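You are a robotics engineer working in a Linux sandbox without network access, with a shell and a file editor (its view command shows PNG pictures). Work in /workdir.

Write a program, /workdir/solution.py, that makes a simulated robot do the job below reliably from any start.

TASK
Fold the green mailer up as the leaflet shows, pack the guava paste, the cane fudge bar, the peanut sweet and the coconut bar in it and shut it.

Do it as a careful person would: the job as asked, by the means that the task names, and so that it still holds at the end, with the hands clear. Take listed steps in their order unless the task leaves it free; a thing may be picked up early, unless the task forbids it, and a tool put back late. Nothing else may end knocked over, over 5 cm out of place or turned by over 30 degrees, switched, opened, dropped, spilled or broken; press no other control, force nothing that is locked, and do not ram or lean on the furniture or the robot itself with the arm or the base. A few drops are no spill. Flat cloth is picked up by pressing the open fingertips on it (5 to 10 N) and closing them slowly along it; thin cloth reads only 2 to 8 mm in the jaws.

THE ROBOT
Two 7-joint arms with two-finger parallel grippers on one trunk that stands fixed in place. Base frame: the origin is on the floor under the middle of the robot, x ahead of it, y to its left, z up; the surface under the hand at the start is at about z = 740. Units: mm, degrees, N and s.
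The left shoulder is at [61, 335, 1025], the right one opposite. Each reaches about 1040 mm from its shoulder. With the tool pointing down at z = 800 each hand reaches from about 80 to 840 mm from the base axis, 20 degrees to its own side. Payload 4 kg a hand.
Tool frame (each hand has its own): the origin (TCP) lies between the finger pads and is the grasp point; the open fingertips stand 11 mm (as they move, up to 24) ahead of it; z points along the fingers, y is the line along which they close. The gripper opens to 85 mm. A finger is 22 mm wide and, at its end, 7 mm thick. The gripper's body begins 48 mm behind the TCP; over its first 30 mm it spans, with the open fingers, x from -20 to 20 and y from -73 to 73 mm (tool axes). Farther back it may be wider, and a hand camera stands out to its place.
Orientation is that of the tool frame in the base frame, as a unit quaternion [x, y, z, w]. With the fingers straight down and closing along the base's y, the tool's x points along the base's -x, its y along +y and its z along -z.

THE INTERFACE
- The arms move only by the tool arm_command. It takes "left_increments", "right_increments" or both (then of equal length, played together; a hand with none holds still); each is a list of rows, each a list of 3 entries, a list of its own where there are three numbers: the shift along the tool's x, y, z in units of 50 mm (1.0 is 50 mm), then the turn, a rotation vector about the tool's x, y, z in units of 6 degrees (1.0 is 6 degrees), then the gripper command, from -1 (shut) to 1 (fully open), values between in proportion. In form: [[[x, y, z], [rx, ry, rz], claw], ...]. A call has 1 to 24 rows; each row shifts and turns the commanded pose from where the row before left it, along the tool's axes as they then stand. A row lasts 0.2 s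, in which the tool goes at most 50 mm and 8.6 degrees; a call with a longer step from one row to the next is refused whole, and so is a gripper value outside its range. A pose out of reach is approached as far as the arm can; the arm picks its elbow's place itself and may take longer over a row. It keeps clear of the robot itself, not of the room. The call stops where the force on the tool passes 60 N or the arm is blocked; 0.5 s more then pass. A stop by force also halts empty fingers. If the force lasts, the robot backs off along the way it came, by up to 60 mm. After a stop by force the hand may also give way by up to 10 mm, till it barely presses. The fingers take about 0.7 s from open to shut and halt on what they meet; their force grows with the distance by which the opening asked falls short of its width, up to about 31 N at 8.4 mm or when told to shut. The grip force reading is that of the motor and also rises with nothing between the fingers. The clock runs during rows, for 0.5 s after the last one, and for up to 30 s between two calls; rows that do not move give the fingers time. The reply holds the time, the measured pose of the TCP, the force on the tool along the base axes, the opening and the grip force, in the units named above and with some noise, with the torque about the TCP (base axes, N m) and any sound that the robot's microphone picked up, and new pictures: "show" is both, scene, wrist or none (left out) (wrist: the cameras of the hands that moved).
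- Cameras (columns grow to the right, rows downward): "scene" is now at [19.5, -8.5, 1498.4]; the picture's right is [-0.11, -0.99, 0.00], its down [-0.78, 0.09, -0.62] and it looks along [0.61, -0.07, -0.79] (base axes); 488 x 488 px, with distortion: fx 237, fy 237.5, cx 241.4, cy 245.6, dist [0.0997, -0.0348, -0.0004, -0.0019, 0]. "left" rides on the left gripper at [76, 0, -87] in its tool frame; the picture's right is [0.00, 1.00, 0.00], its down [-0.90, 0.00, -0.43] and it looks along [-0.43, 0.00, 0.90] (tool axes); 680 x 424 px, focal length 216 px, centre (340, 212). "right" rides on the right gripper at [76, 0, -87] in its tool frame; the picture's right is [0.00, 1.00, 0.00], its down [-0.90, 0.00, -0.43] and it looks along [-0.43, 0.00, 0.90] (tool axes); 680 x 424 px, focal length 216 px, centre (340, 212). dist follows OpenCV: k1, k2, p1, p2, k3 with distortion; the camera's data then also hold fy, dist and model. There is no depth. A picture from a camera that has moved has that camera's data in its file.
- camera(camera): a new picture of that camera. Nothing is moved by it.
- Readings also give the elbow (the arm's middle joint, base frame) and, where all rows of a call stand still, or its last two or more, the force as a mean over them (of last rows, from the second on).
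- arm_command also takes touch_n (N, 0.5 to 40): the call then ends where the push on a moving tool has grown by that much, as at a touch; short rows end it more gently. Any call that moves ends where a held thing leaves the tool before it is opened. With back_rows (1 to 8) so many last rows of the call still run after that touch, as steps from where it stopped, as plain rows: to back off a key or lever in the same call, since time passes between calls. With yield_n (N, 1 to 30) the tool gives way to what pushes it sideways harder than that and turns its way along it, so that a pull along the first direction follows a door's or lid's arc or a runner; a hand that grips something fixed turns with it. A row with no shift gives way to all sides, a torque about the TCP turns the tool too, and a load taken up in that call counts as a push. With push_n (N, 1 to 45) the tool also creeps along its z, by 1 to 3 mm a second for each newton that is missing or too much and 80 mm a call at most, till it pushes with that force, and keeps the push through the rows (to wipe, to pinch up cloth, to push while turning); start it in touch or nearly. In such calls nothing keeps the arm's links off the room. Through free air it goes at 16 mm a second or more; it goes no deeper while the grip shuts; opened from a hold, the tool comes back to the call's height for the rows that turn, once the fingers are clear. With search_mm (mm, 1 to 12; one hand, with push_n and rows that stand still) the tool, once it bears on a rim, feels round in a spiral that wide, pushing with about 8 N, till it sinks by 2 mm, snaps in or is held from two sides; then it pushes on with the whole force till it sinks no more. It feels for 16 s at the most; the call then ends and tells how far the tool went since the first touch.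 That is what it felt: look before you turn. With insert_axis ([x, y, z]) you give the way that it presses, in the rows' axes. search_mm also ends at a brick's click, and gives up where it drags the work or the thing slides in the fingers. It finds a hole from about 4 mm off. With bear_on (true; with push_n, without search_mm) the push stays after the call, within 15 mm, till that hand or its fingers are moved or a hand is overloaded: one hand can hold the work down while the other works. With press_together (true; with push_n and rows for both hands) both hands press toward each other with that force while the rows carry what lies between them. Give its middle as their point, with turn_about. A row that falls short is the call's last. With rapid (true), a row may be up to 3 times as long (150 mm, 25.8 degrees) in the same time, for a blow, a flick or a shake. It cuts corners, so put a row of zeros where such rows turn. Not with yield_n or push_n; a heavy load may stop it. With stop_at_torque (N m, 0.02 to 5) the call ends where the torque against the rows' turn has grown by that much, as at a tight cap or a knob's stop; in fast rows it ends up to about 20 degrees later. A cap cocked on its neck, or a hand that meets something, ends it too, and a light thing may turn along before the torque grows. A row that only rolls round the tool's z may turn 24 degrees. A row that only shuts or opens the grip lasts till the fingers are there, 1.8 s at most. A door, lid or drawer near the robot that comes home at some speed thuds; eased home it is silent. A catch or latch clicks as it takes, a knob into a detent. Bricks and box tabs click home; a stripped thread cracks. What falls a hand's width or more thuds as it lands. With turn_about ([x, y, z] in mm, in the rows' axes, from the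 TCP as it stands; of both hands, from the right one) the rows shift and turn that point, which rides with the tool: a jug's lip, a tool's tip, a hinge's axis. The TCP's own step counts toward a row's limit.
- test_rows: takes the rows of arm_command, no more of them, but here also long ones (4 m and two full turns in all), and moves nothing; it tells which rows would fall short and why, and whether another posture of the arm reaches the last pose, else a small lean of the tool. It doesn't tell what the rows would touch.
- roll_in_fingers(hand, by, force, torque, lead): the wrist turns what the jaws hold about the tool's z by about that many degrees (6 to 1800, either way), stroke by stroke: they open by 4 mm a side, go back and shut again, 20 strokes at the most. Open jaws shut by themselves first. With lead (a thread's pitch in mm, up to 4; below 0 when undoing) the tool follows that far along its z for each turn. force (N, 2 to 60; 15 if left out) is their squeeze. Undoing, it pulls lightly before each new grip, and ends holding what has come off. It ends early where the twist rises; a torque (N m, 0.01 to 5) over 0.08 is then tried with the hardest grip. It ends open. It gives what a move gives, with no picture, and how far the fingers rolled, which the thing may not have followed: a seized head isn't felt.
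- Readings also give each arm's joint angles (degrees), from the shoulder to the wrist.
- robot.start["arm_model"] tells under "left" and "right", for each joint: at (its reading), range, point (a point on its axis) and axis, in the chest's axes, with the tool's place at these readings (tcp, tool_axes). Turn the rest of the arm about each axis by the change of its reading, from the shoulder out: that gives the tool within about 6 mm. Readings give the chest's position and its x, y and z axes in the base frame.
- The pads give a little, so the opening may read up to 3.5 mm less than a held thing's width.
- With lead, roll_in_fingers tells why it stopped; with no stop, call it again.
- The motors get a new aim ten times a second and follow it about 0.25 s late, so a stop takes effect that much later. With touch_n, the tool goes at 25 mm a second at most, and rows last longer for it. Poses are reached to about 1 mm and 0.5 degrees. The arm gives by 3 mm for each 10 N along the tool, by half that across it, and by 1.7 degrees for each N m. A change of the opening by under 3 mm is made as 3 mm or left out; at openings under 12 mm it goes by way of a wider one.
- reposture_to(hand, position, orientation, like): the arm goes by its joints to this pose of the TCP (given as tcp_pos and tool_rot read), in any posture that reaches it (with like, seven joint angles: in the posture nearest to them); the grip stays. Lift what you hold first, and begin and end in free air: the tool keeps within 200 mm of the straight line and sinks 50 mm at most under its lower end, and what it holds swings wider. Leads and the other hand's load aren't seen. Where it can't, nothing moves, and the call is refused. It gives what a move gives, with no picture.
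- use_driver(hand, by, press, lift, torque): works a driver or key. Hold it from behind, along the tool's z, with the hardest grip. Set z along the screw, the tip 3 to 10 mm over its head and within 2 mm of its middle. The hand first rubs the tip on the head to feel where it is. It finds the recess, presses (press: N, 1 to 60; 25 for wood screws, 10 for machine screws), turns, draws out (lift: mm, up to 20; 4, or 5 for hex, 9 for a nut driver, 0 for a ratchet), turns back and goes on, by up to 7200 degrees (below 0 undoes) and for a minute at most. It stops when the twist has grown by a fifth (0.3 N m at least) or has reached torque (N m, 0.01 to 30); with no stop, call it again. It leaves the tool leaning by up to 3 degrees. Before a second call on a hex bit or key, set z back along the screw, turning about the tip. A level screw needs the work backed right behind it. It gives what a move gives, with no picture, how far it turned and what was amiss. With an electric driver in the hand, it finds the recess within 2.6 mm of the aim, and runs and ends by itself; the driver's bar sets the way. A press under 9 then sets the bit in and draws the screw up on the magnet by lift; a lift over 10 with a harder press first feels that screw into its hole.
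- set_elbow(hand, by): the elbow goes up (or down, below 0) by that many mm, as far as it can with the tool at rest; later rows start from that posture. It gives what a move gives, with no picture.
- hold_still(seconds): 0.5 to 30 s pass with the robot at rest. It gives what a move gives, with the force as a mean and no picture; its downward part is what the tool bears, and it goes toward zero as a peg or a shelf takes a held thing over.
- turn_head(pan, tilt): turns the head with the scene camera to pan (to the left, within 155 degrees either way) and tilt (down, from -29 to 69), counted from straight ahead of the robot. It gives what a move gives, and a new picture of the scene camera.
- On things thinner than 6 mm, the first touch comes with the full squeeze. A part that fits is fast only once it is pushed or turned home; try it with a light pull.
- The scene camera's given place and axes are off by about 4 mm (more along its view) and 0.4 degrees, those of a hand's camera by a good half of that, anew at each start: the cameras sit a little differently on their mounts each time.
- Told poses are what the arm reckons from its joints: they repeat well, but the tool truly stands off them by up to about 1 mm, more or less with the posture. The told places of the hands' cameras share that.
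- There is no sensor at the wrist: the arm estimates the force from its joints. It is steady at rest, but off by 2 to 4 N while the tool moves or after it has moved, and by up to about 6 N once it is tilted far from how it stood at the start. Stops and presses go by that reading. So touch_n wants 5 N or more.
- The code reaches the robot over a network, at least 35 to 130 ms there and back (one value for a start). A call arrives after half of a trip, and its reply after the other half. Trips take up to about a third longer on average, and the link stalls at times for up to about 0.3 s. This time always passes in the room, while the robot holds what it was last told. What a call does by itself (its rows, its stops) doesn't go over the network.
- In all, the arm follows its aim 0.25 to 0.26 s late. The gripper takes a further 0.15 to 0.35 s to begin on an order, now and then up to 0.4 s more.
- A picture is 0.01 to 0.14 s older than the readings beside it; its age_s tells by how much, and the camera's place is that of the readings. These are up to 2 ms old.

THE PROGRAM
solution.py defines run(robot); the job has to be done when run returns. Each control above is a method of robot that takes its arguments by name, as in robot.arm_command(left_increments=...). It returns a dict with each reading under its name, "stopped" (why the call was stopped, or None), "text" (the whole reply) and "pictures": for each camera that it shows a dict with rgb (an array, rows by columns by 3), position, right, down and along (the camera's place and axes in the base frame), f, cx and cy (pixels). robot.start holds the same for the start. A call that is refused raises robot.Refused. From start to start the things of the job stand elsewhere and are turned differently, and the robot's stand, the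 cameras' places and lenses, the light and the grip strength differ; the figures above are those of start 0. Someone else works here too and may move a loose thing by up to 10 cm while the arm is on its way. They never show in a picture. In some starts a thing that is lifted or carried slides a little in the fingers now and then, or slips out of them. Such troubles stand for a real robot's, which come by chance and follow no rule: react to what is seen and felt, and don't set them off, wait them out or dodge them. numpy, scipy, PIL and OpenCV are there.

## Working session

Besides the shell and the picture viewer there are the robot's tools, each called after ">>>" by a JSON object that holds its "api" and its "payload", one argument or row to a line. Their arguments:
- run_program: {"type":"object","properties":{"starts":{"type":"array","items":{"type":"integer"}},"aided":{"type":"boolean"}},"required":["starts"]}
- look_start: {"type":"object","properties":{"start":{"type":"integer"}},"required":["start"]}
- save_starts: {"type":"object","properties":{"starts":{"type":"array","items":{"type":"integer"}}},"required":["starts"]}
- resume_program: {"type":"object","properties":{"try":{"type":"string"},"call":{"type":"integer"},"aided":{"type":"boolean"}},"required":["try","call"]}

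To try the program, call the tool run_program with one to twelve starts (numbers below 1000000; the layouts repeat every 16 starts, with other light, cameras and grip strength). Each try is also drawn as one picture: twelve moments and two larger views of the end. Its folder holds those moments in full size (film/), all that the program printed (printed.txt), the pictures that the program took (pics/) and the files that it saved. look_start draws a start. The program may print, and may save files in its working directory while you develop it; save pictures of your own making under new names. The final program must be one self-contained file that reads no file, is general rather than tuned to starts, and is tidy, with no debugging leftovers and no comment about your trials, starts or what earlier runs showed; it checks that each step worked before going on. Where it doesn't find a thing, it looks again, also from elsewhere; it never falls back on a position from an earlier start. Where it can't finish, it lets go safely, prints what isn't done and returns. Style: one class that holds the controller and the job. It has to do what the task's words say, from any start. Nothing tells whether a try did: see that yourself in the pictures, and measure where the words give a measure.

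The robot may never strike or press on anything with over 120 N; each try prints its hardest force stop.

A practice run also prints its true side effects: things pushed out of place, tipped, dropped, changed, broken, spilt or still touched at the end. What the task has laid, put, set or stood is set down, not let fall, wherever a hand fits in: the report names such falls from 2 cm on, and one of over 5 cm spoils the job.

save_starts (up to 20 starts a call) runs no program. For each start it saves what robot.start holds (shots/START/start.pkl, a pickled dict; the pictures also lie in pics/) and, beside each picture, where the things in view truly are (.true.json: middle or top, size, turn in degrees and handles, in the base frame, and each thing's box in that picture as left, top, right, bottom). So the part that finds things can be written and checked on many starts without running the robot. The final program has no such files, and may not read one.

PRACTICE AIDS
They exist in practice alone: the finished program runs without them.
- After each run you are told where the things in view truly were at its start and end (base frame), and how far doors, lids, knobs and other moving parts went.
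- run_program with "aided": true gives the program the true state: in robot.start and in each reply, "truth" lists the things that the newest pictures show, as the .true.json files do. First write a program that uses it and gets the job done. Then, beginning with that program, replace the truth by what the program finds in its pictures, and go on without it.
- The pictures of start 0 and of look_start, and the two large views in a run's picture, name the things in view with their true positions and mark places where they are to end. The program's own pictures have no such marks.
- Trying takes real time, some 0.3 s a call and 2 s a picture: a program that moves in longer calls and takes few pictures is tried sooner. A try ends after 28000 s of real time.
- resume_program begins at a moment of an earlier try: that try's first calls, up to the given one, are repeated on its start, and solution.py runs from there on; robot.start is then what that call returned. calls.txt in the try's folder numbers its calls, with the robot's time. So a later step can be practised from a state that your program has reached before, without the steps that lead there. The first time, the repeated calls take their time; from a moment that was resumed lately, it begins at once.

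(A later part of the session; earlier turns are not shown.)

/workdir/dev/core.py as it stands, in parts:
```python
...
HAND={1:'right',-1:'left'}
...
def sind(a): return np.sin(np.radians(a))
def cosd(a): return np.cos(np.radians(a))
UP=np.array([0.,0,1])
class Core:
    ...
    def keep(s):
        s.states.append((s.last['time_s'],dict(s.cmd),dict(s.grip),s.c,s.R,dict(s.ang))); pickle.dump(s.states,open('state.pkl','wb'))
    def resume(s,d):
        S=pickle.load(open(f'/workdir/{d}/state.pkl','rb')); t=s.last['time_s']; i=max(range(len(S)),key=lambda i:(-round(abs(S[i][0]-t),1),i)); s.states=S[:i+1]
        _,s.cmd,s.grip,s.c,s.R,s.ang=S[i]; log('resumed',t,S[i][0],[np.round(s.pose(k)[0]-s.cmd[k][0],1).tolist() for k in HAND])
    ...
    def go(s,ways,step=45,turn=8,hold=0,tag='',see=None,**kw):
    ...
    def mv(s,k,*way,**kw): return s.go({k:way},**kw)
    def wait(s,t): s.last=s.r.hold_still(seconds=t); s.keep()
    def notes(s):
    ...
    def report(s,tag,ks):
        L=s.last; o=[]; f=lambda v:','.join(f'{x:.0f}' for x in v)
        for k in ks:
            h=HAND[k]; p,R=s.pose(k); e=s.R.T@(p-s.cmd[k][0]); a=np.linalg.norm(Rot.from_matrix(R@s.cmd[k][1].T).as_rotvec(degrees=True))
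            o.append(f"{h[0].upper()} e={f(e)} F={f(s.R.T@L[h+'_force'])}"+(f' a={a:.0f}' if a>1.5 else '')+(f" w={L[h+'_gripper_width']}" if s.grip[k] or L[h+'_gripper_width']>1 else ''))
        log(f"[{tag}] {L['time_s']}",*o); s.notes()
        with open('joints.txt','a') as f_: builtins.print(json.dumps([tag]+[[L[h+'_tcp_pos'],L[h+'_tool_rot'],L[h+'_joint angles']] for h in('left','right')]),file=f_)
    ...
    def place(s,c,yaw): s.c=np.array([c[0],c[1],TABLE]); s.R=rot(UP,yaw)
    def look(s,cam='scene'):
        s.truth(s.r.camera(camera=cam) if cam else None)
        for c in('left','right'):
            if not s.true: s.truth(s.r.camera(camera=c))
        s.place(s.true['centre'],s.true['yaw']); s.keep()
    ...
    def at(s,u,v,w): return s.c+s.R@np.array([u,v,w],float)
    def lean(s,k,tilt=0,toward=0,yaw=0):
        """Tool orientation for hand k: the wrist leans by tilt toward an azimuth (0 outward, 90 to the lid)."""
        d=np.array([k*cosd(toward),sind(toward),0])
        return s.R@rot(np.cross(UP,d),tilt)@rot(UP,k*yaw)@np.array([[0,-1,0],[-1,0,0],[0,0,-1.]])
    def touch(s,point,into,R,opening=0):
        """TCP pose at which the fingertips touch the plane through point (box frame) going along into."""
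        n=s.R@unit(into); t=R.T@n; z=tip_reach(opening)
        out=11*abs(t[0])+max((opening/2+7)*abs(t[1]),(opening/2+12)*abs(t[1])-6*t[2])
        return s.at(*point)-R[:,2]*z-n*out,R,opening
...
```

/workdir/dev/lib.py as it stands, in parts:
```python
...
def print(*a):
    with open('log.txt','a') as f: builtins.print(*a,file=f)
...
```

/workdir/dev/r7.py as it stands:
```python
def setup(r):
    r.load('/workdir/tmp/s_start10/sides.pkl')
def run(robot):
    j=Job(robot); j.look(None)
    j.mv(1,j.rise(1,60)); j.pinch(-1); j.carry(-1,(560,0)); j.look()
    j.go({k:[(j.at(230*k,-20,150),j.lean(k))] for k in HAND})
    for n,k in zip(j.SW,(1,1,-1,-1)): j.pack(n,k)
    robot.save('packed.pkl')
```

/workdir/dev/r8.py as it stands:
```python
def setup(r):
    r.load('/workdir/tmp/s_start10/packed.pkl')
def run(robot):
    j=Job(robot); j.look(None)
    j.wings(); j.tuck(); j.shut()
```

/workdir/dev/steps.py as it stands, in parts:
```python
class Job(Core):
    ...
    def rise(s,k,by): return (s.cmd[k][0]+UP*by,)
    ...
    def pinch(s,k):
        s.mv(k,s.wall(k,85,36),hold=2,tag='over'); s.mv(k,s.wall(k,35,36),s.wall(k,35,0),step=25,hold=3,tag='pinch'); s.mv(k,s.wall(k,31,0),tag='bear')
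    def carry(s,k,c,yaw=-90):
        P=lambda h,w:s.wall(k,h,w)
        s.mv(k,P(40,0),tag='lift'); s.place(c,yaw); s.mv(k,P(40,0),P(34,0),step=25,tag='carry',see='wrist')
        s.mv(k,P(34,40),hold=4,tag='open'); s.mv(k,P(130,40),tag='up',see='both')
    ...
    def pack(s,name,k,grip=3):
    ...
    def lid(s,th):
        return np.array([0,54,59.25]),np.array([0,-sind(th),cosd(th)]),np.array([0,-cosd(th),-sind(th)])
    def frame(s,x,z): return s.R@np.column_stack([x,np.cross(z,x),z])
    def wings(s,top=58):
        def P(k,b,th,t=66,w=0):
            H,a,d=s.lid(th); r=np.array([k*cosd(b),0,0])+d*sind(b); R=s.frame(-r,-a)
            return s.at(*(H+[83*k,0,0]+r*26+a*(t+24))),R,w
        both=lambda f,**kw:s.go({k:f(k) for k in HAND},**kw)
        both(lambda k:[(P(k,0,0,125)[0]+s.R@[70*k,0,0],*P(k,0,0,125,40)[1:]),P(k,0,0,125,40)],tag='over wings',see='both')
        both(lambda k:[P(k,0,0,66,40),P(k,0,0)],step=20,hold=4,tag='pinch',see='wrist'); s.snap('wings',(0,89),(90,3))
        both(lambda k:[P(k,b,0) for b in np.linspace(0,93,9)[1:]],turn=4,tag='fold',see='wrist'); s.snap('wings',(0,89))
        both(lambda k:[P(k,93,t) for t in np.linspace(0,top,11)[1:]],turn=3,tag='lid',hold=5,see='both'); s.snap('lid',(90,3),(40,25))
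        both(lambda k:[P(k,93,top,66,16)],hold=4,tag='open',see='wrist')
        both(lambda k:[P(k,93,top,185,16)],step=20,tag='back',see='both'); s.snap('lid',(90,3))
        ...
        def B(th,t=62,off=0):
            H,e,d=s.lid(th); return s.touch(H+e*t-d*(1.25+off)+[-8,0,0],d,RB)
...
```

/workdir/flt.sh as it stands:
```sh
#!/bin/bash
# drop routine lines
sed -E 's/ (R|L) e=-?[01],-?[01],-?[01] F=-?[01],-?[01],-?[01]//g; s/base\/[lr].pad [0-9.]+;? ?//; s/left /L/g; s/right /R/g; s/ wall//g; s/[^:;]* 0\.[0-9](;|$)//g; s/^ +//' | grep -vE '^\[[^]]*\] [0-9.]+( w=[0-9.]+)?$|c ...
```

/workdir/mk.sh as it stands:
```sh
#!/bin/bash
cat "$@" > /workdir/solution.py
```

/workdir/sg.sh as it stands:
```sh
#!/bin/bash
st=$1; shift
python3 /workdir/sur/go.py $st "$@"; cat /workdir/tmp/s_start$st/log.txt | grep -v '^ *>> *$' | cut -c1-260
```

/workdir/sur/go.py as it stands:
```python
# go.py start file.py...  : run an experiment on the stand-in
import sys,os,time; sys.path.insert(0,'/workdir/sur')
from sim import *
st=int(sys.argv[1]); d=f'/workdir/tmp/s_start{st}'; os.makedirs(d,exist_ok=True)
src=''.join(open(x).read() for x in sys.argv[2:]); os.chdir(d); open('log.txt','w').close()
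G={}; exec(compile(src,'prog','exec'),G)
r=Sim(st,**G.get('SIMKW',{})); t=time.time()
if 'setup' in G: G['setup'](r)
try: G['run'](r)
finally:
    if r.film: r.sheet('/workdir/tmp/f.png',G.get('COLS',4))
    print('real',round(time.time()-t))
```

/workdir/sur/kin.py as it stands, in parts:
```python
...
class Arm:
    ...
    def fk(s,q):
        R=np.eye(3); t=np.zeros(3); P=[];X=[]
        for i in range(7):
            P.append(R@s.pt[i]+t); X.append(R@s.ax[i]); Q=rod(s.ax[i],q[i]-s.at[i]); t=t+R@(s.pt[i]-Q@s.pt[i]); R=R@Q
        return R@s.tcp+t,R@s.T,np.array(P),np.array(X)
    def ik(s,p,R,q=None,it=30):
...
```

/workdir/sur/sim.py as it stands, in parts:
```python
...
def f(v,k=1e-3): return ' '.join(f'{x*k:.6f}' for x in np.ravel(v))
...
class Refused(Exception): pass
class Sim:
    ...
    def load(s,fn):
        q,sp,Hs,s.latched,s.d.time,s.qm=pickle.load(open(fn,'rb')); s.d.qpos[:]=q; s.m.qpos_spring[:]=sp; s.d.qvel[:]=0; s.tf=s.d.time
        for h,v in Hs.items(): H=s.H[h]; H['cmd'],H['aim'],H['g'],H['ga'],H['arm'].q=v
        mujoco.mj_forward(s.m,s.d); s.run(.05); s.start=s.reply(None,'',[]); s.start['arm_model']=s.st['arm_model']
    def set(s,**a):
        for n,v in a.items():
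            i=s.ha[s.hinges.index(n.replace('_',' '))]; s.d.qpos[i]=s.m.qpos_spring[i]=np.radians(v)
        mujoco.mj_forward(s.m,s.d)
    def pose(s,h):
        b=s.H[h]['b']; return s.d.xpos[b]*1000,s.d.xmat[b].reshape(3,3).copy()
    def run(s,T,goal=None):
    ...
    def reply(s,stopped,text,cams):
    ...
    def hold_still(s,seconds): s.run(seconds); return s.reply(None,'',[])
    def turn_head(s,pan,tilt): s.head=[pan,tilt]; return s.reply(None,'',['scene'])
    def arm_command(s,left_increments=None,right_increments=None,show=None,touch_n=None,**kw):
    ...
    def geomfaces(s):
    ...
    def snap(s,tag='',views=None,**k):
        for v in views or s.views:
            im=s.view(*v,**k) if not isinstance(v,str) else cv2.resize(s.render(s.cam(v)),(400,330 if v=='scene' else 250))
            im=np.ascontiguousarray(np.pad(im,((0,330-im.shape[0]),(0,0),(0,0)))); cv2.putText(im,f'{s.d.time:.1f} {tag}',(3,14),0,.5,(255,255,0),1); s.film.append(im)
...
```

```bash
cd /workdir; python3 - <<'E'
p='sur/sim.py'; t=open(p).read()
t=t.replace("    def turn_head(","""    def reposture_to(s,hand,position,orientation,like=None):
        H=s.H[hand]; p,R=np.array(position,float),Rot.from_quat(orientation).as_matrix(); A=H['arm']
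        A.q,ep,er=A.ik(p,R,np.radians(like) if like is not None else None,100)
        if ep>1: raise Refused('no posture')
        H['cmd']=(p,R); s.run(2,{hand:(p,R)}); s.run(.3); return s.reply(None,'',[])
    def turn_head(""")
open(p,'w').write(t)
p='dev/core.py'; t=open(p).read()
t=t.replace("    def wait(s,t)","""    def posture(s,k,p,R,like):
        s.last=s.r.reposture_to(hand=HAND[k],position=list(map(float,p)),orientation=Rot.from_matrix(R).as_quat().tolist(),like=like); s.cmd[k]=(np.array(p,float),R); s.report('posture',[k]); s.keep()
    def wait(s,t)""")
open(p,'w').write(t)
p='dev/steps.py'; t=open(p).read()
i=t.index("    def wings(s")
t=t[:i]+'''    def park(s):
        s.go({k:[(np.r_[s.cmd[k][0][:2],max(900,s.cmd[k][0][2])],),([500,-280*k,1000],s.lean(k))] for k in HAND},tag='park')
        for k in HAND: s.posture(k,*s.cmd[k],[-35,38,-75,88,35,84,138])
    def wing(s,k,b,th,t=68,w=0):
        H,a,d=s.lid(th); r=np.array([k*cosd(b),0,0])+d*sind(b); R=s.frame(-r,-a)
        return s.at(*(H+[83*k,0,0]+r*26+a*(t+24))),R,w
    def wings(s,top=56):
        P=s.wing; both=lambda f,**kw:s.go({k:f(k) for k in HAND},**kw)
        both(lambda k:[(P(k,0,0,125)[0]+s.R@[70*k,0,0],*P(k,0,0,125,40)[1:]),P(k,0,0,125,40)],tag='over wings',see='both')
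        both(lambda k:[P(k,0,0,68,40),P(k,0,0)],step=20,hold=4,tag='pinch',see='wrist')
        both(lambda k:[P(k,b,0) for b in np.linspace(0,93,9)[1:]],turn=6,tag='fold',see='wrist')
        both(lambda k:[P(k,93,t) for t in np.linspace(0,top,9)[1:]]+[P(k,90,top)],turn=4,tag='lid',hold=2,see='both'); s.snap('lid',(90,3),(40,25))
    def unwing(s,k,th):
        s.mv(k,s.wing(k,90,th,68,16),hold=3,tag='open',see='wrist'); s.mv(k,s.wing(k,90,th,125,16),step=20,tag='back',see='both')
    def on_lid(s,th,t=62,off=0):
        H,e,d=s.lid(th); return s.touch(H+e*t-d*(1.25+off)+[-8,0,0],d,s.lean(-1,25,20,0))
    def tuck(s,th=56,top=95):
        def P(a,u=66,w=0):
            H,e,d=s.lid(th); r=e*cosd(a)+d*sind(a)
            return s.at(*(H+e*105+r*41+[u+24,0,0])),s.frame(-r,[-1,0,0]),w
        s.unwing(1,th)
        s.mv(1,(s.cmd[1][0]+s.R@[70,0,0],),P(0,130,50),tag='to tuck',see='both')
        s.mv(1,P(0,66,50),P(0),step=20,hold=4,tag='pinch',see='wrist'); s.snap('tuck',(90,3),(40,25))
        s.unwing(-1,th); B=s.on_lid(th,62,30)
        s.mv(-1,(s.cmd[-1][0]+s.R@[-70,0,0],),(s.at(-170,-40,200),s.lean(-1,25,-30,-90)),(s.at(-120,0,200),B[1],0),B,tag='round')
        s.mv(-1,s.on_lid(th,62,-2),step=10,tag='on lid',see='both'); s.snap('tuck',(90,3),(40,25))
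        s.mv(1,*[P(a) for a in np.linspace(0,top,13)[1:]],turn=2,hold=5,tag='roll',see='both'); s.snap('tuck',(90,3),(40,25))
        s.mv(1,*[P(a) for a in np.linspace(top,58,5)[1:]],turn=3,tag='unroll'); s.mv(1,P(58,66,24),hold=3,tag='open'); s.mv(1,P(58,130,24),tag='out',see='both')
    def shut(s,th=56):
        RA=s.lean(1,55,-45,-45); B=s.on_lid
        def A(th,a,r=31):
            H,e,d=s.lid(th); t=e*cosd(a)+d*sind(a); n=d*cosd(a)-e*sind(a); return s.touch(H+e*105+t*r-n*1.25+[8,0,0],n,RA)
        s.mv(1,(s.at(170,-90,175),RA,0),A(th,-5,40),tag='to shut')
        s.mv(1,*[A(th,a) for a in range(30,111,10)],A(th,113),step=8,tag='tuck in',see='both'); s.snap('shut',(90,3))
        s.go({1:[A(60,113),A(64,111,30),A(69,106,27)],-1:[B(60),B(64),B(69)]},step=12,tag='enter',see='both'); s.snap('shut',(90,3))
        s.mv(1,(s.cmd[1][0]+s.R@[15,-25,10],),(s.cmd[1][0]+s.R@[120,-30,60],),tag='A off',see='both')
        s.mv(-1,B(76),B(83),B(89),step=5,tag='down',see='both'); s.snap('shut',(90,3))
        s.mv(-1,B(85,95,15),tag='up',see='both'); s.mv(-1,B(91,95),B(92,95,-6),step=5,hold=5,tag='press',see='both'); s.mv(-1,s.rise(-1,100),hold=5,tag='end',see='both'); s.snap('shut',(90,3),(40,25))
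'''
open(p,'w').write(t)
E
sed -i 's/j.wings();/j.park(); j.wings();/' dev/r8.py
cat > f2.sh <<'E'
#!/bin/bash
sed -E 's/ [LR](fro|bac|out|top|inn)[a-z]*=[0-9]*//g; s/ (fro|bac)=[0-9]*//g; s/lidwin/w/g; s/tucfla/T/' | cut -c1-190
E
cat > jt.py <<'E'
import json,sys,pickle
sys.path.insert(0,'/workdir/sur')
from kin import *
s=pickle.load(open('/workdir/shots/10/start.pkl','rb')); A={h:Arm(s,h) for h in('left','right')}; prev=None
for l in open(sys.argv[1]+'/joints.txt').readlines()[-int(sys.argv[2]) if len(sys.argv)>2 else 0:]:
    d=json.loads(l); q=np.array([d[1][2],d[2][2]])
    if prev is None or np.abs(q-prev).max()>25:
        print(d[0][:9].ljust(9),*[str([round(x) for x in d[i][2]]).replace(' ','').ljust(32)+str(np.round(A[h].fk(np.radians(d[i][2]))[2][3][1]).astype(int)).ljust(6) for i,h in((1,'left'),(2,'right'))]); prev=q
E
chmod +x f2.sh; ./sg.sh 10 dev/core.py dev/steps.py dev/r8.py | ./flt.sh n | ./f2.sh; python3 jt.py tmp/s_start10 28
```

```text
real 25
= [559.9, -0.8, 741.2] -90.0
[park] 235.4 w=39.8 w=39.8
[over wings] 241.7 w=37.3 w=37.3
= [559.9, -0.8, 741.2] -90.0
[pinch] 243.6 R e=-1,0,0 F=-2,0,1 w=1.3 L e=1,0,0 F=2,0,1 w=1.3
= [560.6, -0.7, 741.2] -90.0
[fold] 245.5 R e=-1,-0,0 F=-2,0,1 w=1.9 L e=1,0,0 F=2,-0,1 w=1.9
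>> near: l.alink/tuck flap 5; r.blink/tuck flap 5
= [560.4, -0.8, 741.2] -90.0 Rw=93 Lw=93
[lid] 249.6 R e=-1,0,1 F=-2,0,1 w=1.9 L e=1,0,1 F=2,0,1 w=1.9
>> WARN arms -103mm apart
>> near: l.alink/tuck flap 5; r.blink/tuck flap 0
= [562.1, -0.8, 741.2] -90.0 lid=53 Rw=90 Lw=90
>> WARN arms -100mm apart
= [563.1, 0.6, 741.2] -89.1 lid=53 Rw=87 Lw=89
>> WARN arms -95mm apart
= [562.9, 0.7, 741.2] -89.1 lid=52 Rw=87 Lw=89
>> WARN Rj4 limit; RUNREACHED 1mm 0deg; arms -90mm apart
= [562.7, 0.5, 741.3] -89.1 lid=52 Rw=87 Lw=89
[pinch] 257.4 R e=-0,0,2 F=0,0,3 w=1.8
= [562.5, 0.4, 741.3] -89.6 lid=54 T=1 Rw=87 Lw=90
>> near: l.alink/lid 6; l.alink/tuck flap 5
= [562.2, 0.3, 741.2] -89.5 lid=54 Rw=87 Lw=87
>> near: l.alink/tuck flap 5
= [561.6, 0.4, 741.2] -89.4 lid=54 Rw=87 Lw=87
>> WARN Lj4 limit; LUNREACHED 50mm 14deg
= [553.9, -1.0, 741.2] -91.0 lid=51 T=3 Rw=87 Lw=87
>> WARN Rj2 limit; Rj7 limit; RUNREACHED 52mm 17deg
[roll] 273.1 R e=0,-0,1 F=1,-0,2 w=1.8
>> WARN Rj2 limit; Rj7 limit; RUNREACHED 52mm 17deg
= [560.9, 0.5, 741.2] -89.4 lid=58 T=91 Rw=87 Lw=87
>> WARN Rj2 limit; Rj7 limit; RUNREACHED 15mm 5deg
>> WARN Rj2 limit; Rj7 limit; RUNREACHED 15mm 5deg
>> WARN Rj2 limit; Rj7 limit; RUNREACHED 20mm 7deg
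= [554.0, 0.8, 741.2] -89.5 lid=51 T=47 Rw=87 Lw=87
>> WARN Rj2 limit; Rj7 limit; Rj6 limit; Rarm near table; Rj4 limit; RUNREACHED 81mm 21deg
[tuck in] 284.6 R e=0,-1,2 F=0,-2,3
= [574.0, 3.7, 741.2] -86.5 lid=64 T=69 Rw=87 Lw=87
[enter] 285.5 R e=0,-0,1 F=0,-1,2
= [574.1, 3.7, 741.2] -86.5 lid=74 T=60 Rw=87 Lw=87
>> WARN Rj4 limit; Rj7 limit; RUNREACHED 7mm 1deg
= [574.1, 3.7, 741.2] -86.5 lid=69 T=46 Rw=87 Lw=87
[down] 288.1 L e=0,1,2 F=0,2,4
= [573.6, 3.8, 741.2] -86.5 lid=84 T=46 Rw=87 Lw=87
[up] 288.6 L e=0,-0,1 F=-0,-1,2
= [573.2, 3.8, 741.2] -86.4 lid=74 T=46 Rw=87 Lw=87
[press] 291.3 L e=-0,-0,7 F=-0,-0,12
= [573.5, 3.8, 741.2] -86.4 tilt 0.1 lid=88 T=42 Rw=87 Lw=87
= [573.5, 3.8, 741.2] -86.4 lid=75 T=46 Rw=87 Lw=87
end       [2,44,-34,79,-2,59,154]         326    [-16,33,-45,140,-6,-28,173]     -400  
park      [23,21,23,90,171,-70,2]         276    [34,23,40,91,165,-72,8]         -242  
posture   [23,21,23,90,171,-70,2]         276    [-35,39,-74,88,38,81,139]       -489  
posture   [-35,39,-74,88,38,81,139]       489    [-35,39,-74,88,38,81,139]       -489  
over wing [5,50,-41,58,30,82,51]          310    [5,50,-41,58,30,82,51]          -311  
fold      [16,46,-19,68,15,68,-38]        253    [16,46,-19,68,15,68,-38]        -254  
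lid       [96,74,72,132,28,-31,-100]      -75    [96,74,72,132,27,-31,-100]      75    
to tuck   [96,74,72,132,28,-31,-100]      -75    [-57,122,-99,99,-140,-55,131]   -640  
round     [11,50,-15,65,-15,66,165]       272    [-51,122,-97,102,-137,-46,128]  -617  
roll      [11,50,-15,72,-16,60,167]       273    [-51,126,-96,120,-88,-35,174]   -606  
unroll    [11,50,-15,72,-16,60,167]       273    [-51,126,-100,105,-123,-47,174] -606  
to shut   [11,50,-15,72,-16,60,167]       273    [-20,60,-75,135,-36,-52,166]    -463  
```

```bash
cd /workdir; cat > tmp/ik1.py <<'E'
import sys,pickle; sys.path.insert(0,'/workdir/sur')
from kin import *
exec(open('/workdir/dev/core.py').read()); exec(open('/workdir/dev/steps.py').read())
st=pickle.load(open('/workdir/shots/10/start.pkl','rb')); A=Arm(st,'right')
j=Job.__new__(Job)
def swivel(q,p,R,dz):
    for i in range(400):
        a,B,P,X=A.fk(q); J=np.vstack([np.cross(X,(a-P)/1000).T,X.T*.3]); n=np.linalg.svd(J)[2][-1]
        e=A.fk(q+n*.01)[2][3]-P[3]
        if dz(P[3]): return q
        q=A.ik(p,R,q+n*.02*np.sign(-e[1]))[0]
    return q
def path(q,W):
    for a,b in zip(W,W[1:]):
        rv=Rot.from_matrix(a[1].T@b[1]).as_rotvec()
        for t in np.linspace(0,1,12)[1:]: q,ep,er=A.ik(a[0]+(b[0]-a[0])*t,a[1]@Rot.from_rotvec(rv*t).as_matrix(),q)
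    return q,ep
def show(n,q,ep=0): print(' ',n,np.round(np.degrees(q)).astype(int),np.round(A.fk(q)[2][3]).astype(int),round(ep))
if __name__=='__main__':
  for X in(560,600):
    for ey in(-250,-380):
        j.place((X,0),-90); P=j.wing(1,93,0); q=A.ik(*P[:2],np.radians([16,46,-19,68,15,68,-38]))[0]; q=swivel(q,*P[:2],lambda e:e[1]<ey); print(X,ey); show('0',q)
        for t in(0,28):
            q,ep=path(q,[j.wing(1,93,t+i) for i in range(0,29,7)]); show(t+28,q,ep)
E
cd tmp; python3 ik1.py
```

```text
560 -250
  0 [ 16  46 -19  68  15  68 -38] [ 352 -254 1318] 0
  28 [ 39  32   4 108  40  21 -74] [ 236 -195 1383] 0
  56 [ 95  72  70 132  23 -30 -98] [  35   71 1150] 0
560 -380
  0 [ -3  72 -90  67  74  97 -68] [ 458 -365 1158] 0
  28 [  -7   67  -85  107   97   83 -104] [ 439 -389 1197] 0
  56 [   8   73  -65  129  129  103 -143] [ 458 -281 1153] 0
600 -250
  0 [ 15  51 -20  58  16  73 -36] [ 378 -250 1289] 0
  28 [ 33  35   0 102  39  24 -69] [ 265 -204 1370] 0
  56 [ 89  71  68 127  23 -29 -94] [  79   69 1159] 0
600 -380
  0 [  0  74 -90  57  76  99 -60] [ 462 -344 1148] 0
  28 [ -8  69 -85 100  98  83 -97] [ 446 -394 1180] 0
  56 [   3   75  -67  124  134   99 -135] [ 464 -316 1140] 0
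```

```bash
cd /workdir; python3 - <<'E'
p='dev/steps.py'; t=open(p).read()
t=t.replace("""        both(lambda k:[(P(k,0,0,125)[0]+s.R@[70*k,0,0],*P(k,0,0,125,40)[1:]),P(k,0,0,125,40)],tag='over wings',see='both')""",
"""        for k in HAND: s.posture(k,P(k,0,0,125)[0]+s.R@[110*k,-40,0],P(k,0,0)[1],[-25,70,-92,65,68,97,40])
        both(lambda k:[P(k,0,0,125,40)],tag='over wings',see='both')""")
t=t.replace("""        for k in HAND: s.posture(k,*s.cmd[k],[-35,38,-75,88,35,84,138])\n""","")
open(p,'w').write(t)
E
sed -i 's/(560,0)/(590,0)/' dev/r7.py;  ./sg.sh 10 dev/core.py dev/steps.py dev/r7.py | grep WARN; ./sg.sh 10 dev/core.py dev/steps.py dev/r8.py | ./flt.sh n | ./f2.sh; python3 jt.py tmp/s_start10 26
```

```text
real 25
= [589.9, -0.8, 741.2] -90.0
[park] 235.4 w=39.8 w=39.8
[over wings] 240.9 w=37.3 w=37.3
= [589.9, -0.8, 741.2] -90.0
[pinch] 242.8 R e=-1,0,0 F=-2,-0,1 w=1.3 L e=1,0,0 F=2,0,1 w=1.3
= [590.1, -0.6, 741.2] -90.1
[fold] 244.7 R e=-1,-0,1 F=-2,0,1 w=1.9 L e=1,-0,0 F=2,-0,1 w=2.0
>> near: l.alink/tuck flap 5; r.blink/tuck flap 5
= [589.6, -0.9, 741.2] -89.9 Rw=93 Lw=93
[lid] 248.8 R e=-1,0,1 F=-2,0,1 w=1.9 L e=1,0,1 F=2,0,1 w=1.9
>> near: l.alink/tuck flap 0; r.blink/tuck flap 5
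= [592.1, -0.8, 741.2] -90.0 lid=53 Rw=90 Lw=90
= [593.0, 0.6, 741.2] -89.1 lid=53 Rw=87 Lw=89
= [592.9, 0.7, 741.2] -89.1 lid=52 Rw=87 Lw=89
= [592.7, 0.5, 741.2] -89.1 lid=52 Rw=87 Lw=89
[pinch] 256.6 R e=-0,0,2 F=0,0,3 w=1.8
= [592.4, 0.4, 741.2] -89.6 lid=54 T=1 Rw=87 Lw=90
>> near: l.alink/lid 6; l.alink/tuck flap 5
= [592.0, 0.3, 741.2] -89.5 lid=54 Rw=87 Lw=87
>> near: l.alink/tuck flap 5
= [591.4, 0.4, 741.2] -89.5 lid=54 Rw=87 Lw=87
>> WARN Lj5 limit
>> WARN Lj5 limit
= [583.2, -0.9, 741.3] -90.9 lid=51 T=3 Rw=87 Lw=87
[roll] 272.3 R e=0,-0,1 F=1,-1,2 w=1.8
= [590.9, 0.5, 741.3] -89.4 lid=58 T=91 Rw=87 Lw=87
[unroll] 274.2 R e=0,0,1 F=0,0,2 w=1.6
= [582.9, 1.3, 741.2] -89.2 lid=51 T=47 Rw=87 Lw=87
>> WARN Rj5 limit
[tuck in] 283.8 R e=0,-1,2 F=0,-2,3
= [603.7, 4.4, 741.2] -86.1 lid=64 T=68 Rw=87 Lw=87
[enter] 284.7 R e=0,-0,1 F=0,-1,2
>> WARN Lj5 limit
= [603.8, 4.4, 741.2] -86.1 lid=74 T=59 Rw=87 Lw=87
>> WARN Rj5 limit
= [603.8, 4.4, 741.2] -86.1 lid=69 T=46 Rw=87 Lw=87
[down] 287.3 L e=0,1,2 F=0,2,4
>> WARN Lj5 limit
= [603.3, 4.5, 741.2] -86.0 lid=84 T=46 Rw=87 Lw=87
[up] 287.8 L e=0,-0,1 F=-0,-1,2
>> WARN Lj5 limit
= [603.0, 4.5, 741.2] -86.0 lid=74 T=46 Rw=87 Lw=87
[press] 290.5 L e=-0,-0,7 F=-0,-0,12
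>> WARN Lj5 limit
= [603.2, 4.5, 741.2] -86.0 tilt 0.1 lid=88 T=42 Rw=87 Lw=87
= [603.2, 4.5, 741.2] -86.0 lid=75 T=46 Rw=87 Lw=87
posture   [22,21,22,90,172,-70,2]         277    [-19,66,-91,69,68,99,38]        -466  
posture   [-19,66,-91,69,68,99,38]        465    [-19,66,-91,69,68,99,38]        -466  
fold      [0,67,-76,59,64,90,-59]         344    [-1,67,-76,60,64,90,-59]        -346  
lid       [11,63,-52,125,128,87,-144]     268    [11,63,-52,126,129,87,-144]     -269  
to tuck   [11,63,-52,125,128,87,-144]     268    [-40,78,-39,94,131,-66,-156]    -599  
round     [8,56,-24,56,174,-70,-20]       289    [-35,79,-42,97,126,-58,-153]    -571  
roll      [7,55,-24,63,174,-64,-19]       293    [-41,97,-59,89,154,-48,-74]     -613  
unroll    [7,55,-24,63,174,-64,-19]       293    [-40,90,-52,94,142,-50,-102]    -607  
to shut   [7,55,-24,63,174,-64,-19]       293    [-16,47,-58,130,159,37,-34]     -420  
```

```bash
cd /workdir; V=1 ./sg.sh 10 dev/core.py dev/steps.py dev/r8.py | sed -n '/\[round/,/\[enter/p' | python3 -c "
import sys,re
for l in sys.stdin:
    if 'contacts' in l: l='   '+'; '.join(x.strip() for x in l.split('contacts:')[1].split(';') if re.search(r'[lr]\.|tuck|wing',x))+'\n'
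    sys.stdout.write(l)" | ./flt.sh n | ./f2.sh; python3 - <<'E'
import cv2
im=cv2.imread('/workdir/tmp/f.png'); cv2.imwrite('/workdir/tmp/f.png',im[:990])
E
```

```text
r.pad/tuck flap 102.7; Rinner/Rlid wing 2.5
>> WARN Lj5 limit
r.pad/tuck flap 95.4; Rinner/Rlid wing 2.5
>> WARN Lj5 limit
= [583.2, -0.9, 741.3] -90.9 lid=51 T=3 Rw=87 Lw=87
r.pad/
[roll] 272.3 R e=0,-0,1 F=1,-1,2 w=1.8
r.pad/tuck flap 78.7; Rinner/Rlid wing 2.0
= [590.9, 0.5, 741.3] -89.4 lid=58 T=91 Rw=87 Lw=87
[unroll] 274.2 R e=0,0,1 F=0,0,2 w=1.6

r.pad/tuck flap 101.0; Rinner/Rlid wing 2.2
Rinner/Rlid wing 1.9; Linner/Llid wing 2.1
= [582.9, 1.3, 741.2] -89.2 lid=51 T=47 Rw=87 Lw=87
l.pad/lid 1.7; Rinner/Rlid wing 1.9
>> WARN Rj5 limit
[tuck in] 283.8 R e=0,-1,2 F=0,-2,3

= [603.7, 4.4, 741.2] -86.1 lid=64 T=68 Rw=87 Lw=87
[enter] 284.7 R e=0,-0,1 F=0,-1,2
```

View /workdir/tmp/f.png

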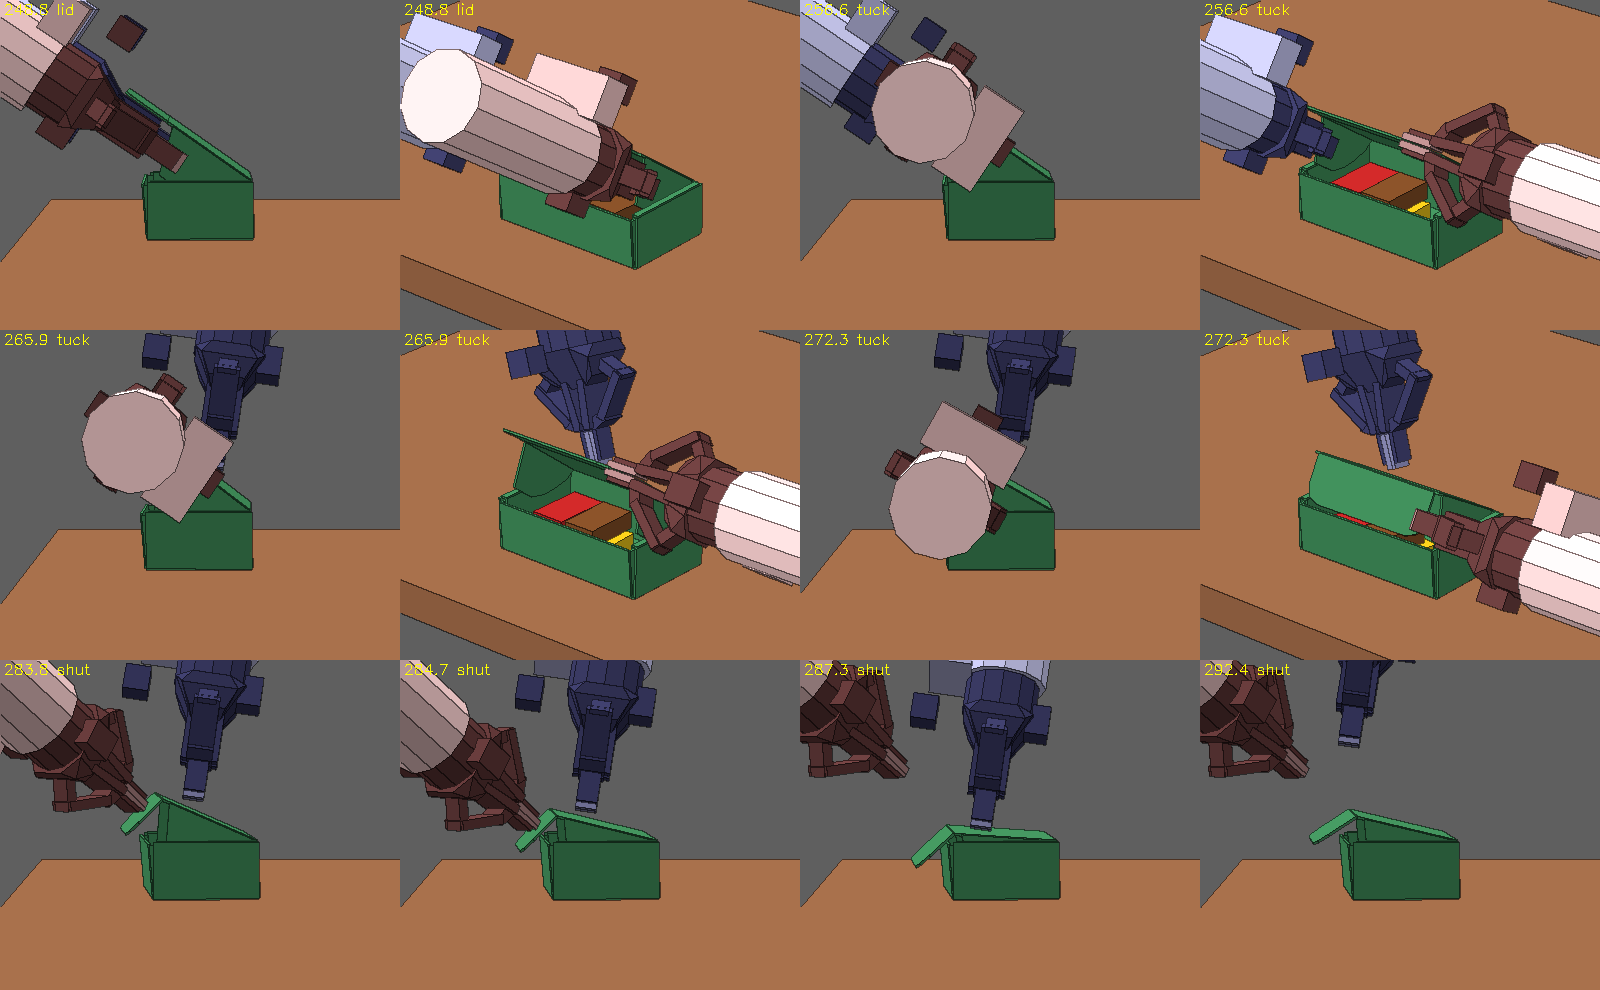

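```bash
cd /workdir/tmp; cat > g1.py <<'E'
import sys; sys.path.insert(0,'/workdir/sur')
from sim import *
r=Sim(10); r.H['left']['g']=0; r.run(1.5); p,R=r.pose('left')
for i,V,E in r.geomfaces():
    n=r.m.geom(i).name
    if n.startswith('l.a'):
        P=((V@r.d.geom_xmat[i].reshape(3,3).T+r.d.geom_xpos[i]*1000)-p)@R
        print(n,sorted(set((round(abs(y)),round(24.2-z)) for x,y,z in P)))
E
python3 g1.py
```

```text
l.adriver [(22, 108), (31, 116), (55, 80), (64, 88)]
l.acoupler [(19, 51), (27, 45), (56, 95), (63, 88)]
l.alink [(2, 47), (3, 40), (9, 106), (12, 40), (18, 106)]
l.afollower [(2, 39), (2, 49), (14, 39), (26, 55), (29, 45), (31, 53)]
l.aback [(6, 6), (7, 41), (11, 6), (12, 41)]
l.apad [(0, 38), (2, 0), (5, 0), (7, 38)]
```

```bash
cd /workdir; python3 - <<'E'
p='dev/steps.py'; t=open(p).read()
i=t.index("    def on_lid(s")
t=t[:i]+'''    def brace(s,th,back=0,up=0):
        H,e,d=s.lid(th-36); R=s.frame([1,0,0],-e)
        return s.at(*(H+[-10,back,up]-d*13.5+e*(24.2-17))),R,0
    def tuck(s,th=56,top=95):
        def P(a,u=66,w=0):
            H,e,d=s.lid(th); r=e*cosd(a)+d*sind(a)
            return s.at(*(H+e*105+r*41+[u+24,0,0])),s.frame(-r,[-1,0,0]),w
        s.unwing(1,th)
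        s.mv(1,(s.cmd[1][0]+s.R@[70,0,0],),P(0,130,50),tag='to tuck',see='both')
        s.mv(1,P(0,66,50),P(0),step=20,hold=4,tag='pinch',see='wrist')
        s.unwing(-1,th); B=s.brace(th,25,60)
        s.mv(-1,(s.cmd[-1][0]+s.R@[-70,0,0],),(s.at(-170,10,190),B[1],0),(B[0]+s.R@[-100,0,20],),B,tag='round')
        s.mv(-1,s.brace(th,12,8),s.brace(th,1),step=15,tag='brace',see='both'); s.snap('tuck',(90,3),(40,25))
        s.mv(1,*[P(a) for a in np.linspace(0,top,13)[1:]],turn=2,hold=5,tag='roll',see='both'); s.snap('tuck',(90,3),(40,25))
        s.mv(1,*[P(a) for a in np.linspace(top,58,5)[1:]],turn=3,tag='unroll'); s.mv(1,P(58,66,24),hold=3,tag='open'); s.mv(1,P(58,130,24),tag='out',see='both')
    def corner(s,point,n,R):
        t=R.T@s.R@n; return s.at(*point)-R@[11*np.tanh(3*t[0]),7*np.tanh(3*t[1]),24.2],R,0
    def shut(s,th=56):
        RA=s.lean(1,58,-40,130); B=s.brace
        def A(th,a,r=45):
            H,e,d=s.lid(th); t=e*cosd(a)+d*sind(a); n=d*cosd(a)-e*sind(a); return s.corner(H+e*105+t*r-n*1.25+[5,0,0],n,RA)
        s.mv(1,(s.at(150,-90,170),RA,0),A(th,10),tag='to shut')
        s.mv(1,*[A(th,a) for a in range(40,91,10)],A(th,100,41),A(th,112,37),step=8,tag='tuck in',see='both'); s.snap('shut',(90,3))
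        s.go({1:[A(60,112,36),A(64,110,33),A(69,105,27)],-1:[B(60,1),B(64,1),B(69,1)]},step=12,tag='enter',see='both'); s.snap('shut',(90,3))
        s.mv(1,(s.cmd[1][0]+s.R@[15,-25,10],),(s.cmd[1][0]+s.R@[120,-30,30],),tag='A off',see='both')
        s.mv(-1,B(76,1),B(83,1),B(88,1),turn=3,tag='down',see='both'); s.snap('shut',(90,3))
        s.mv(-1,B(80,10,20),(s.at(-150,30,150),s.lean(-1,20,0,90)),tag='up',see='both')
        RP=s.lean(-1,10,0,90); Q=lambda h:s.corner((0,-44,h),-UP,RP)
        s.mv(-1,Q(110),Q(85),tag='over'); s.mv(-1,Q(60),Q(50),step=5,hold=5,tag='press',see='both'); s.mv(-1,s.rise(-1,100),hold=5,tag='end',see='both'); s.snap('shut',(90,3),(40,25))
'''
open(p,'w').write(t)
E
./sg.sh 10 dev/core.py dev/steps.py dev/r8.py | sed -n '/\[round/,$p' | ./flt.sh n | ./f2.sh; python3 jt.py tmp/s_start10 20; python3 - <<'E'
import cv2
im=cv2.imread('/workdir/tmp/f.png'); cv2.imwrite('/workdir/tmp/f.png',cv2.resize(im,None,fx=.75,fy=.75,interpolation=cv2.INTER_AREA))
E
```

```text
>> near: l.adriver/lid 1; l.acoupler/lid 1; l.afollower/lid 0
= [586.2, -0.1, 741.3] -90.0 lid=52 T=2 Rw=87 Lw=87
>> near: l.adriver/lid 1; l.acoupler/lid 0; l.afollower/lid 0
[roll] 270.6 R e=0,-0,1 F=1,-1,2 w=1.8
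>> near: l.adriver/lid 5; l.acoupler/lid 0; l.afollower/lid 0
= [590.6, 0.4, 741.3] -89.3 tilt 0.1 lid=57 T=92 Rw=87 Lw=87
[unroll] 272.5 R e=0,0,1 F=0,0,2 w=1.8
>> near: l.adriver/lid 0; l.acoupler/lid 5; l.afollower/lid 5
>> near: l.adriver/lid 0; l.acoupler/lid 3; l.afollower/lid 6
>> near: l.adriver/lid -0; l.acoupler/lid 1; l.afollower/lid 5
= [585.6, 1.2, 741.2] -89.0 lid=51 T=48 Rw=87 Lw=87
>> contacts: l.driver/lid 1.4
>> near: l.adriver/lid -0; l.acoupler/lid 0; l.afollower/lid 0
[tuck in] 279.9 R e=-0,-2,1 F=-0,-5,2
>> contacts: l.driver/lid 1.6; back/l.back 4.3
>> near: l.adriver/lid -0; l.acoupler/lid 0; l.afollower/lid 4
= [596.0, 0.9, 741.2] -87.4 lid=58 T=100 Rw=87 Lw=87
[enter] 280.8 R e=0,-1,2 F=0,-3,3 L e=0,2,6 F=0,6,10 a=2
>> contacts: back/l.back 4.1; l.driver/lid 12.7
>> near: l.adriver/lid -0; l.acoupler/lid 0; l.afollower/lid 0
= [595.8, 0.9, 742.0] -87.4 tilt 1.0 lid=62 T=98 Rw=87 Lw=87
>> contacts: l.driver/lid 11.6
>> near: l.adriver/lid -0; l.acoupler/lid 0; l.afollower/lid 0
= [595.4, 0.9, 741.9] -87.4 tilt 0.7 lid=65 T=65 Rw=87 Lw=87
[down] 283.8 L e=0,0,2 F=0,1,3
>> contacts: l.driver/lid 4.8
>> near: l.adriver/lid -0; l.acoupler/lid 0; l.afollower/lid 3
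= [595.1, 0.9, 741.2] -87.4 lid=84 T=50 Rw=87 Lw=87
>> WARN Lj5 limit
= [595.1, 0.9, 741.2] -87.4 lid=69 T=52 Rw=87 Lw=87
>> WARN Lj5 limit
[press] 292.7 L e=0,-1,10 F=0,-2,17
>> WARN Lj5 limit
= [598.6, 1.3, 741.1] -87.4 tilt 0.1 lid=88 T=46 Rw=87 Lw=87
>> WARN Lj5 limit
= [598.6, 1.3, 741.2] -87.4 lid=75 T=52 Rw=87 Lw=87
back      [11,63,-52,125,128,87,-144]     268    [14,59,-57,131,121,91,-148]     -252  
to tuck   [11,63,-52,125,128,87,-144]     268    [-40,78,-39,94,131,-66,-156]    -599  
round     [10,60,-53,64,65,66,25]         272    [-35,79,-42,97,126,-58,-153]    -571  
roll      [10,62,-50,73,69,59,16]         271    [-41,97,-59,89,154,-48,-74]     -613  
unroll    [10,62,-50,73,69,59,16]         271    [-40,90,-52,94,142,-50,-102]    -607  
to shut   [10,62,-50,73,69,59,16]         271    [-25,94,-100,133,137,69,-163]   -517  
down      [23,57,-32,101,118,57,-45]      200    [-48,99,-92,140,138,57,-152]    -647  
up        [-4,46,-22,75,175,-58,81]       356    [-48,99,-92,140,138,57,-152]    -647  
over      [26,45,-6,78,175,-52,62]        204    [-48,99,-92,140,138,57,-152]    -647  
```

View /workdir/tmp/f.png

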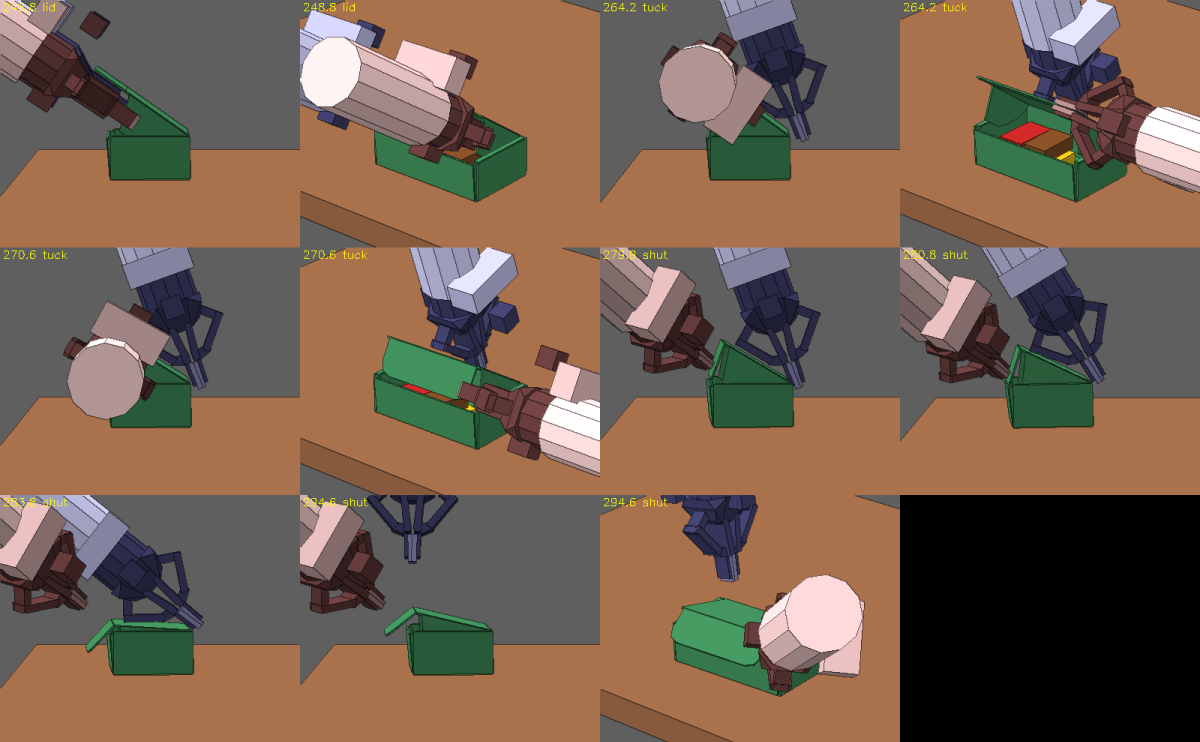

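```bash
cd /workdir; python3 - <<'E'
p='dev/steps.py'; t=open(p).read()
t=t.replace("H+[-10,back,up]-d*13.5","H+[0,back,up]-d*11.5").replace("n*1.25+[5,0,0]","n*1.25")
t=t.replace("A(th,100,41),A(th,112,37)","A(th,100,42),A(th,110,39),A(th,120,37)").replace("[A(60,112,36),A(64,110,33),A(69,105,27)]","[A(60,120,36),A(64,118,33),A(69,112,27)]")
t=t.replace("s.mv(-1,B(80,10,20),(s.at(-150,30,150),s.lean(-1,20,0,90)),tag='up',see='both')","s.mv(-1,B(80,10,25),B(56,0,60),tag='up',see='both')").replace("RP=s.lean(-1,10,0,90)","RP=B(56)[1]")
open(p,'w').write(t)
E
./sg.sh 10 dev/core.py dev/steps.py dev/r8.py | sed -n '/\[round/,$p' | ./flt.sh | ./f2.sh
cat > dev/r6.py <<'E'
def run(robot):
    j=Job(robot); j.resume('runs/020_start10')
    j.pinch(-1); j.carry(-1,(590,0)); j.look()
    j.go({k:[(j.at(230*k,-20,150),j.lean(k))] for k in HAND})
    for k in HAND: j.posture(k,j.at(280*k,-20,220),j.lean(k),[-35,38,-75,88,35,84,138])
    for n,k in zip(j.SW,(1,1,-1,-1)): j.pack(n,k)
    j.park()
E
./mk.sh dev/core.py dev/steps.py dev/r6.py; tail -1 runs/020_start10/calls.txt
```

```text
>> contacts: l.driver/lid 2.7
= [586.3, 0.1, 741.2] -89.8 lid=52 T=2 Rw=87 Lw=87
[roll] 270.6 R e=0,-0,1 F=1,-1,2 w=1.8
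= [590.5, 0.3, 741.3] -89.3 lid=56 T=93 Rw=87 Lw=87
[unroll] 272.5 R e=0,0,1 F=0,0,2 w=1.6
= [585.6, 1.6, 741.2] -88.6 lid=52 T=48 Rw=87 Lw=87
>> contacts: l.driver/lid 1.5
[tuck in] 280.1 R e=-0,-2,1 F=-1,-5,2
>> contacts: l.driver/lid 1.7; back/l.back 4.6
= [593.6, 0.8, 741.2] -87.6 lid=58 T=114 Rw=87 Lw=87
[enter] 281.0 R e=0,-2,-1 F=0,-5,-1 L e=0,1,2 F=0,4,4
>> contacts: back/l.back 4.5; l.driver/lid 5.8
= [593.6, 0.8, 741.2] -87.6 lid=66 T=103 Rw=87 Lw=87
>> contacts: l.driver/lid 4.5
= [593.4, 0.8, 741.2] -87.6 lid=67 T=100 Rw=87 Lw=87
[down] 284.0 L e=0,1,6 F=0,1,11 a=2
>> contacts: l.driver/lid 11.6
= [593.1, 0.8, 741.2] -87.6 tilt 0.1 lid=81 T=95 Rw=87 Lw=87
>> contacts: l.driver/lid 4.6
= [593.1, 0.8, 741.2] -87.6 lid=81 T=96 Rw=87 Lw=87
[press] 288.9 L e=-0,-0,5 F=0,-1,9
= [593.4, 0.8, 741.2] -87.6 lid=91 T=88 Rw=87 Lw=87
= [593.5, 0.8, 741.2] -87.6 lid=91 T=89 Rw=87 Lw=87
122 250.5 s arm_command
```

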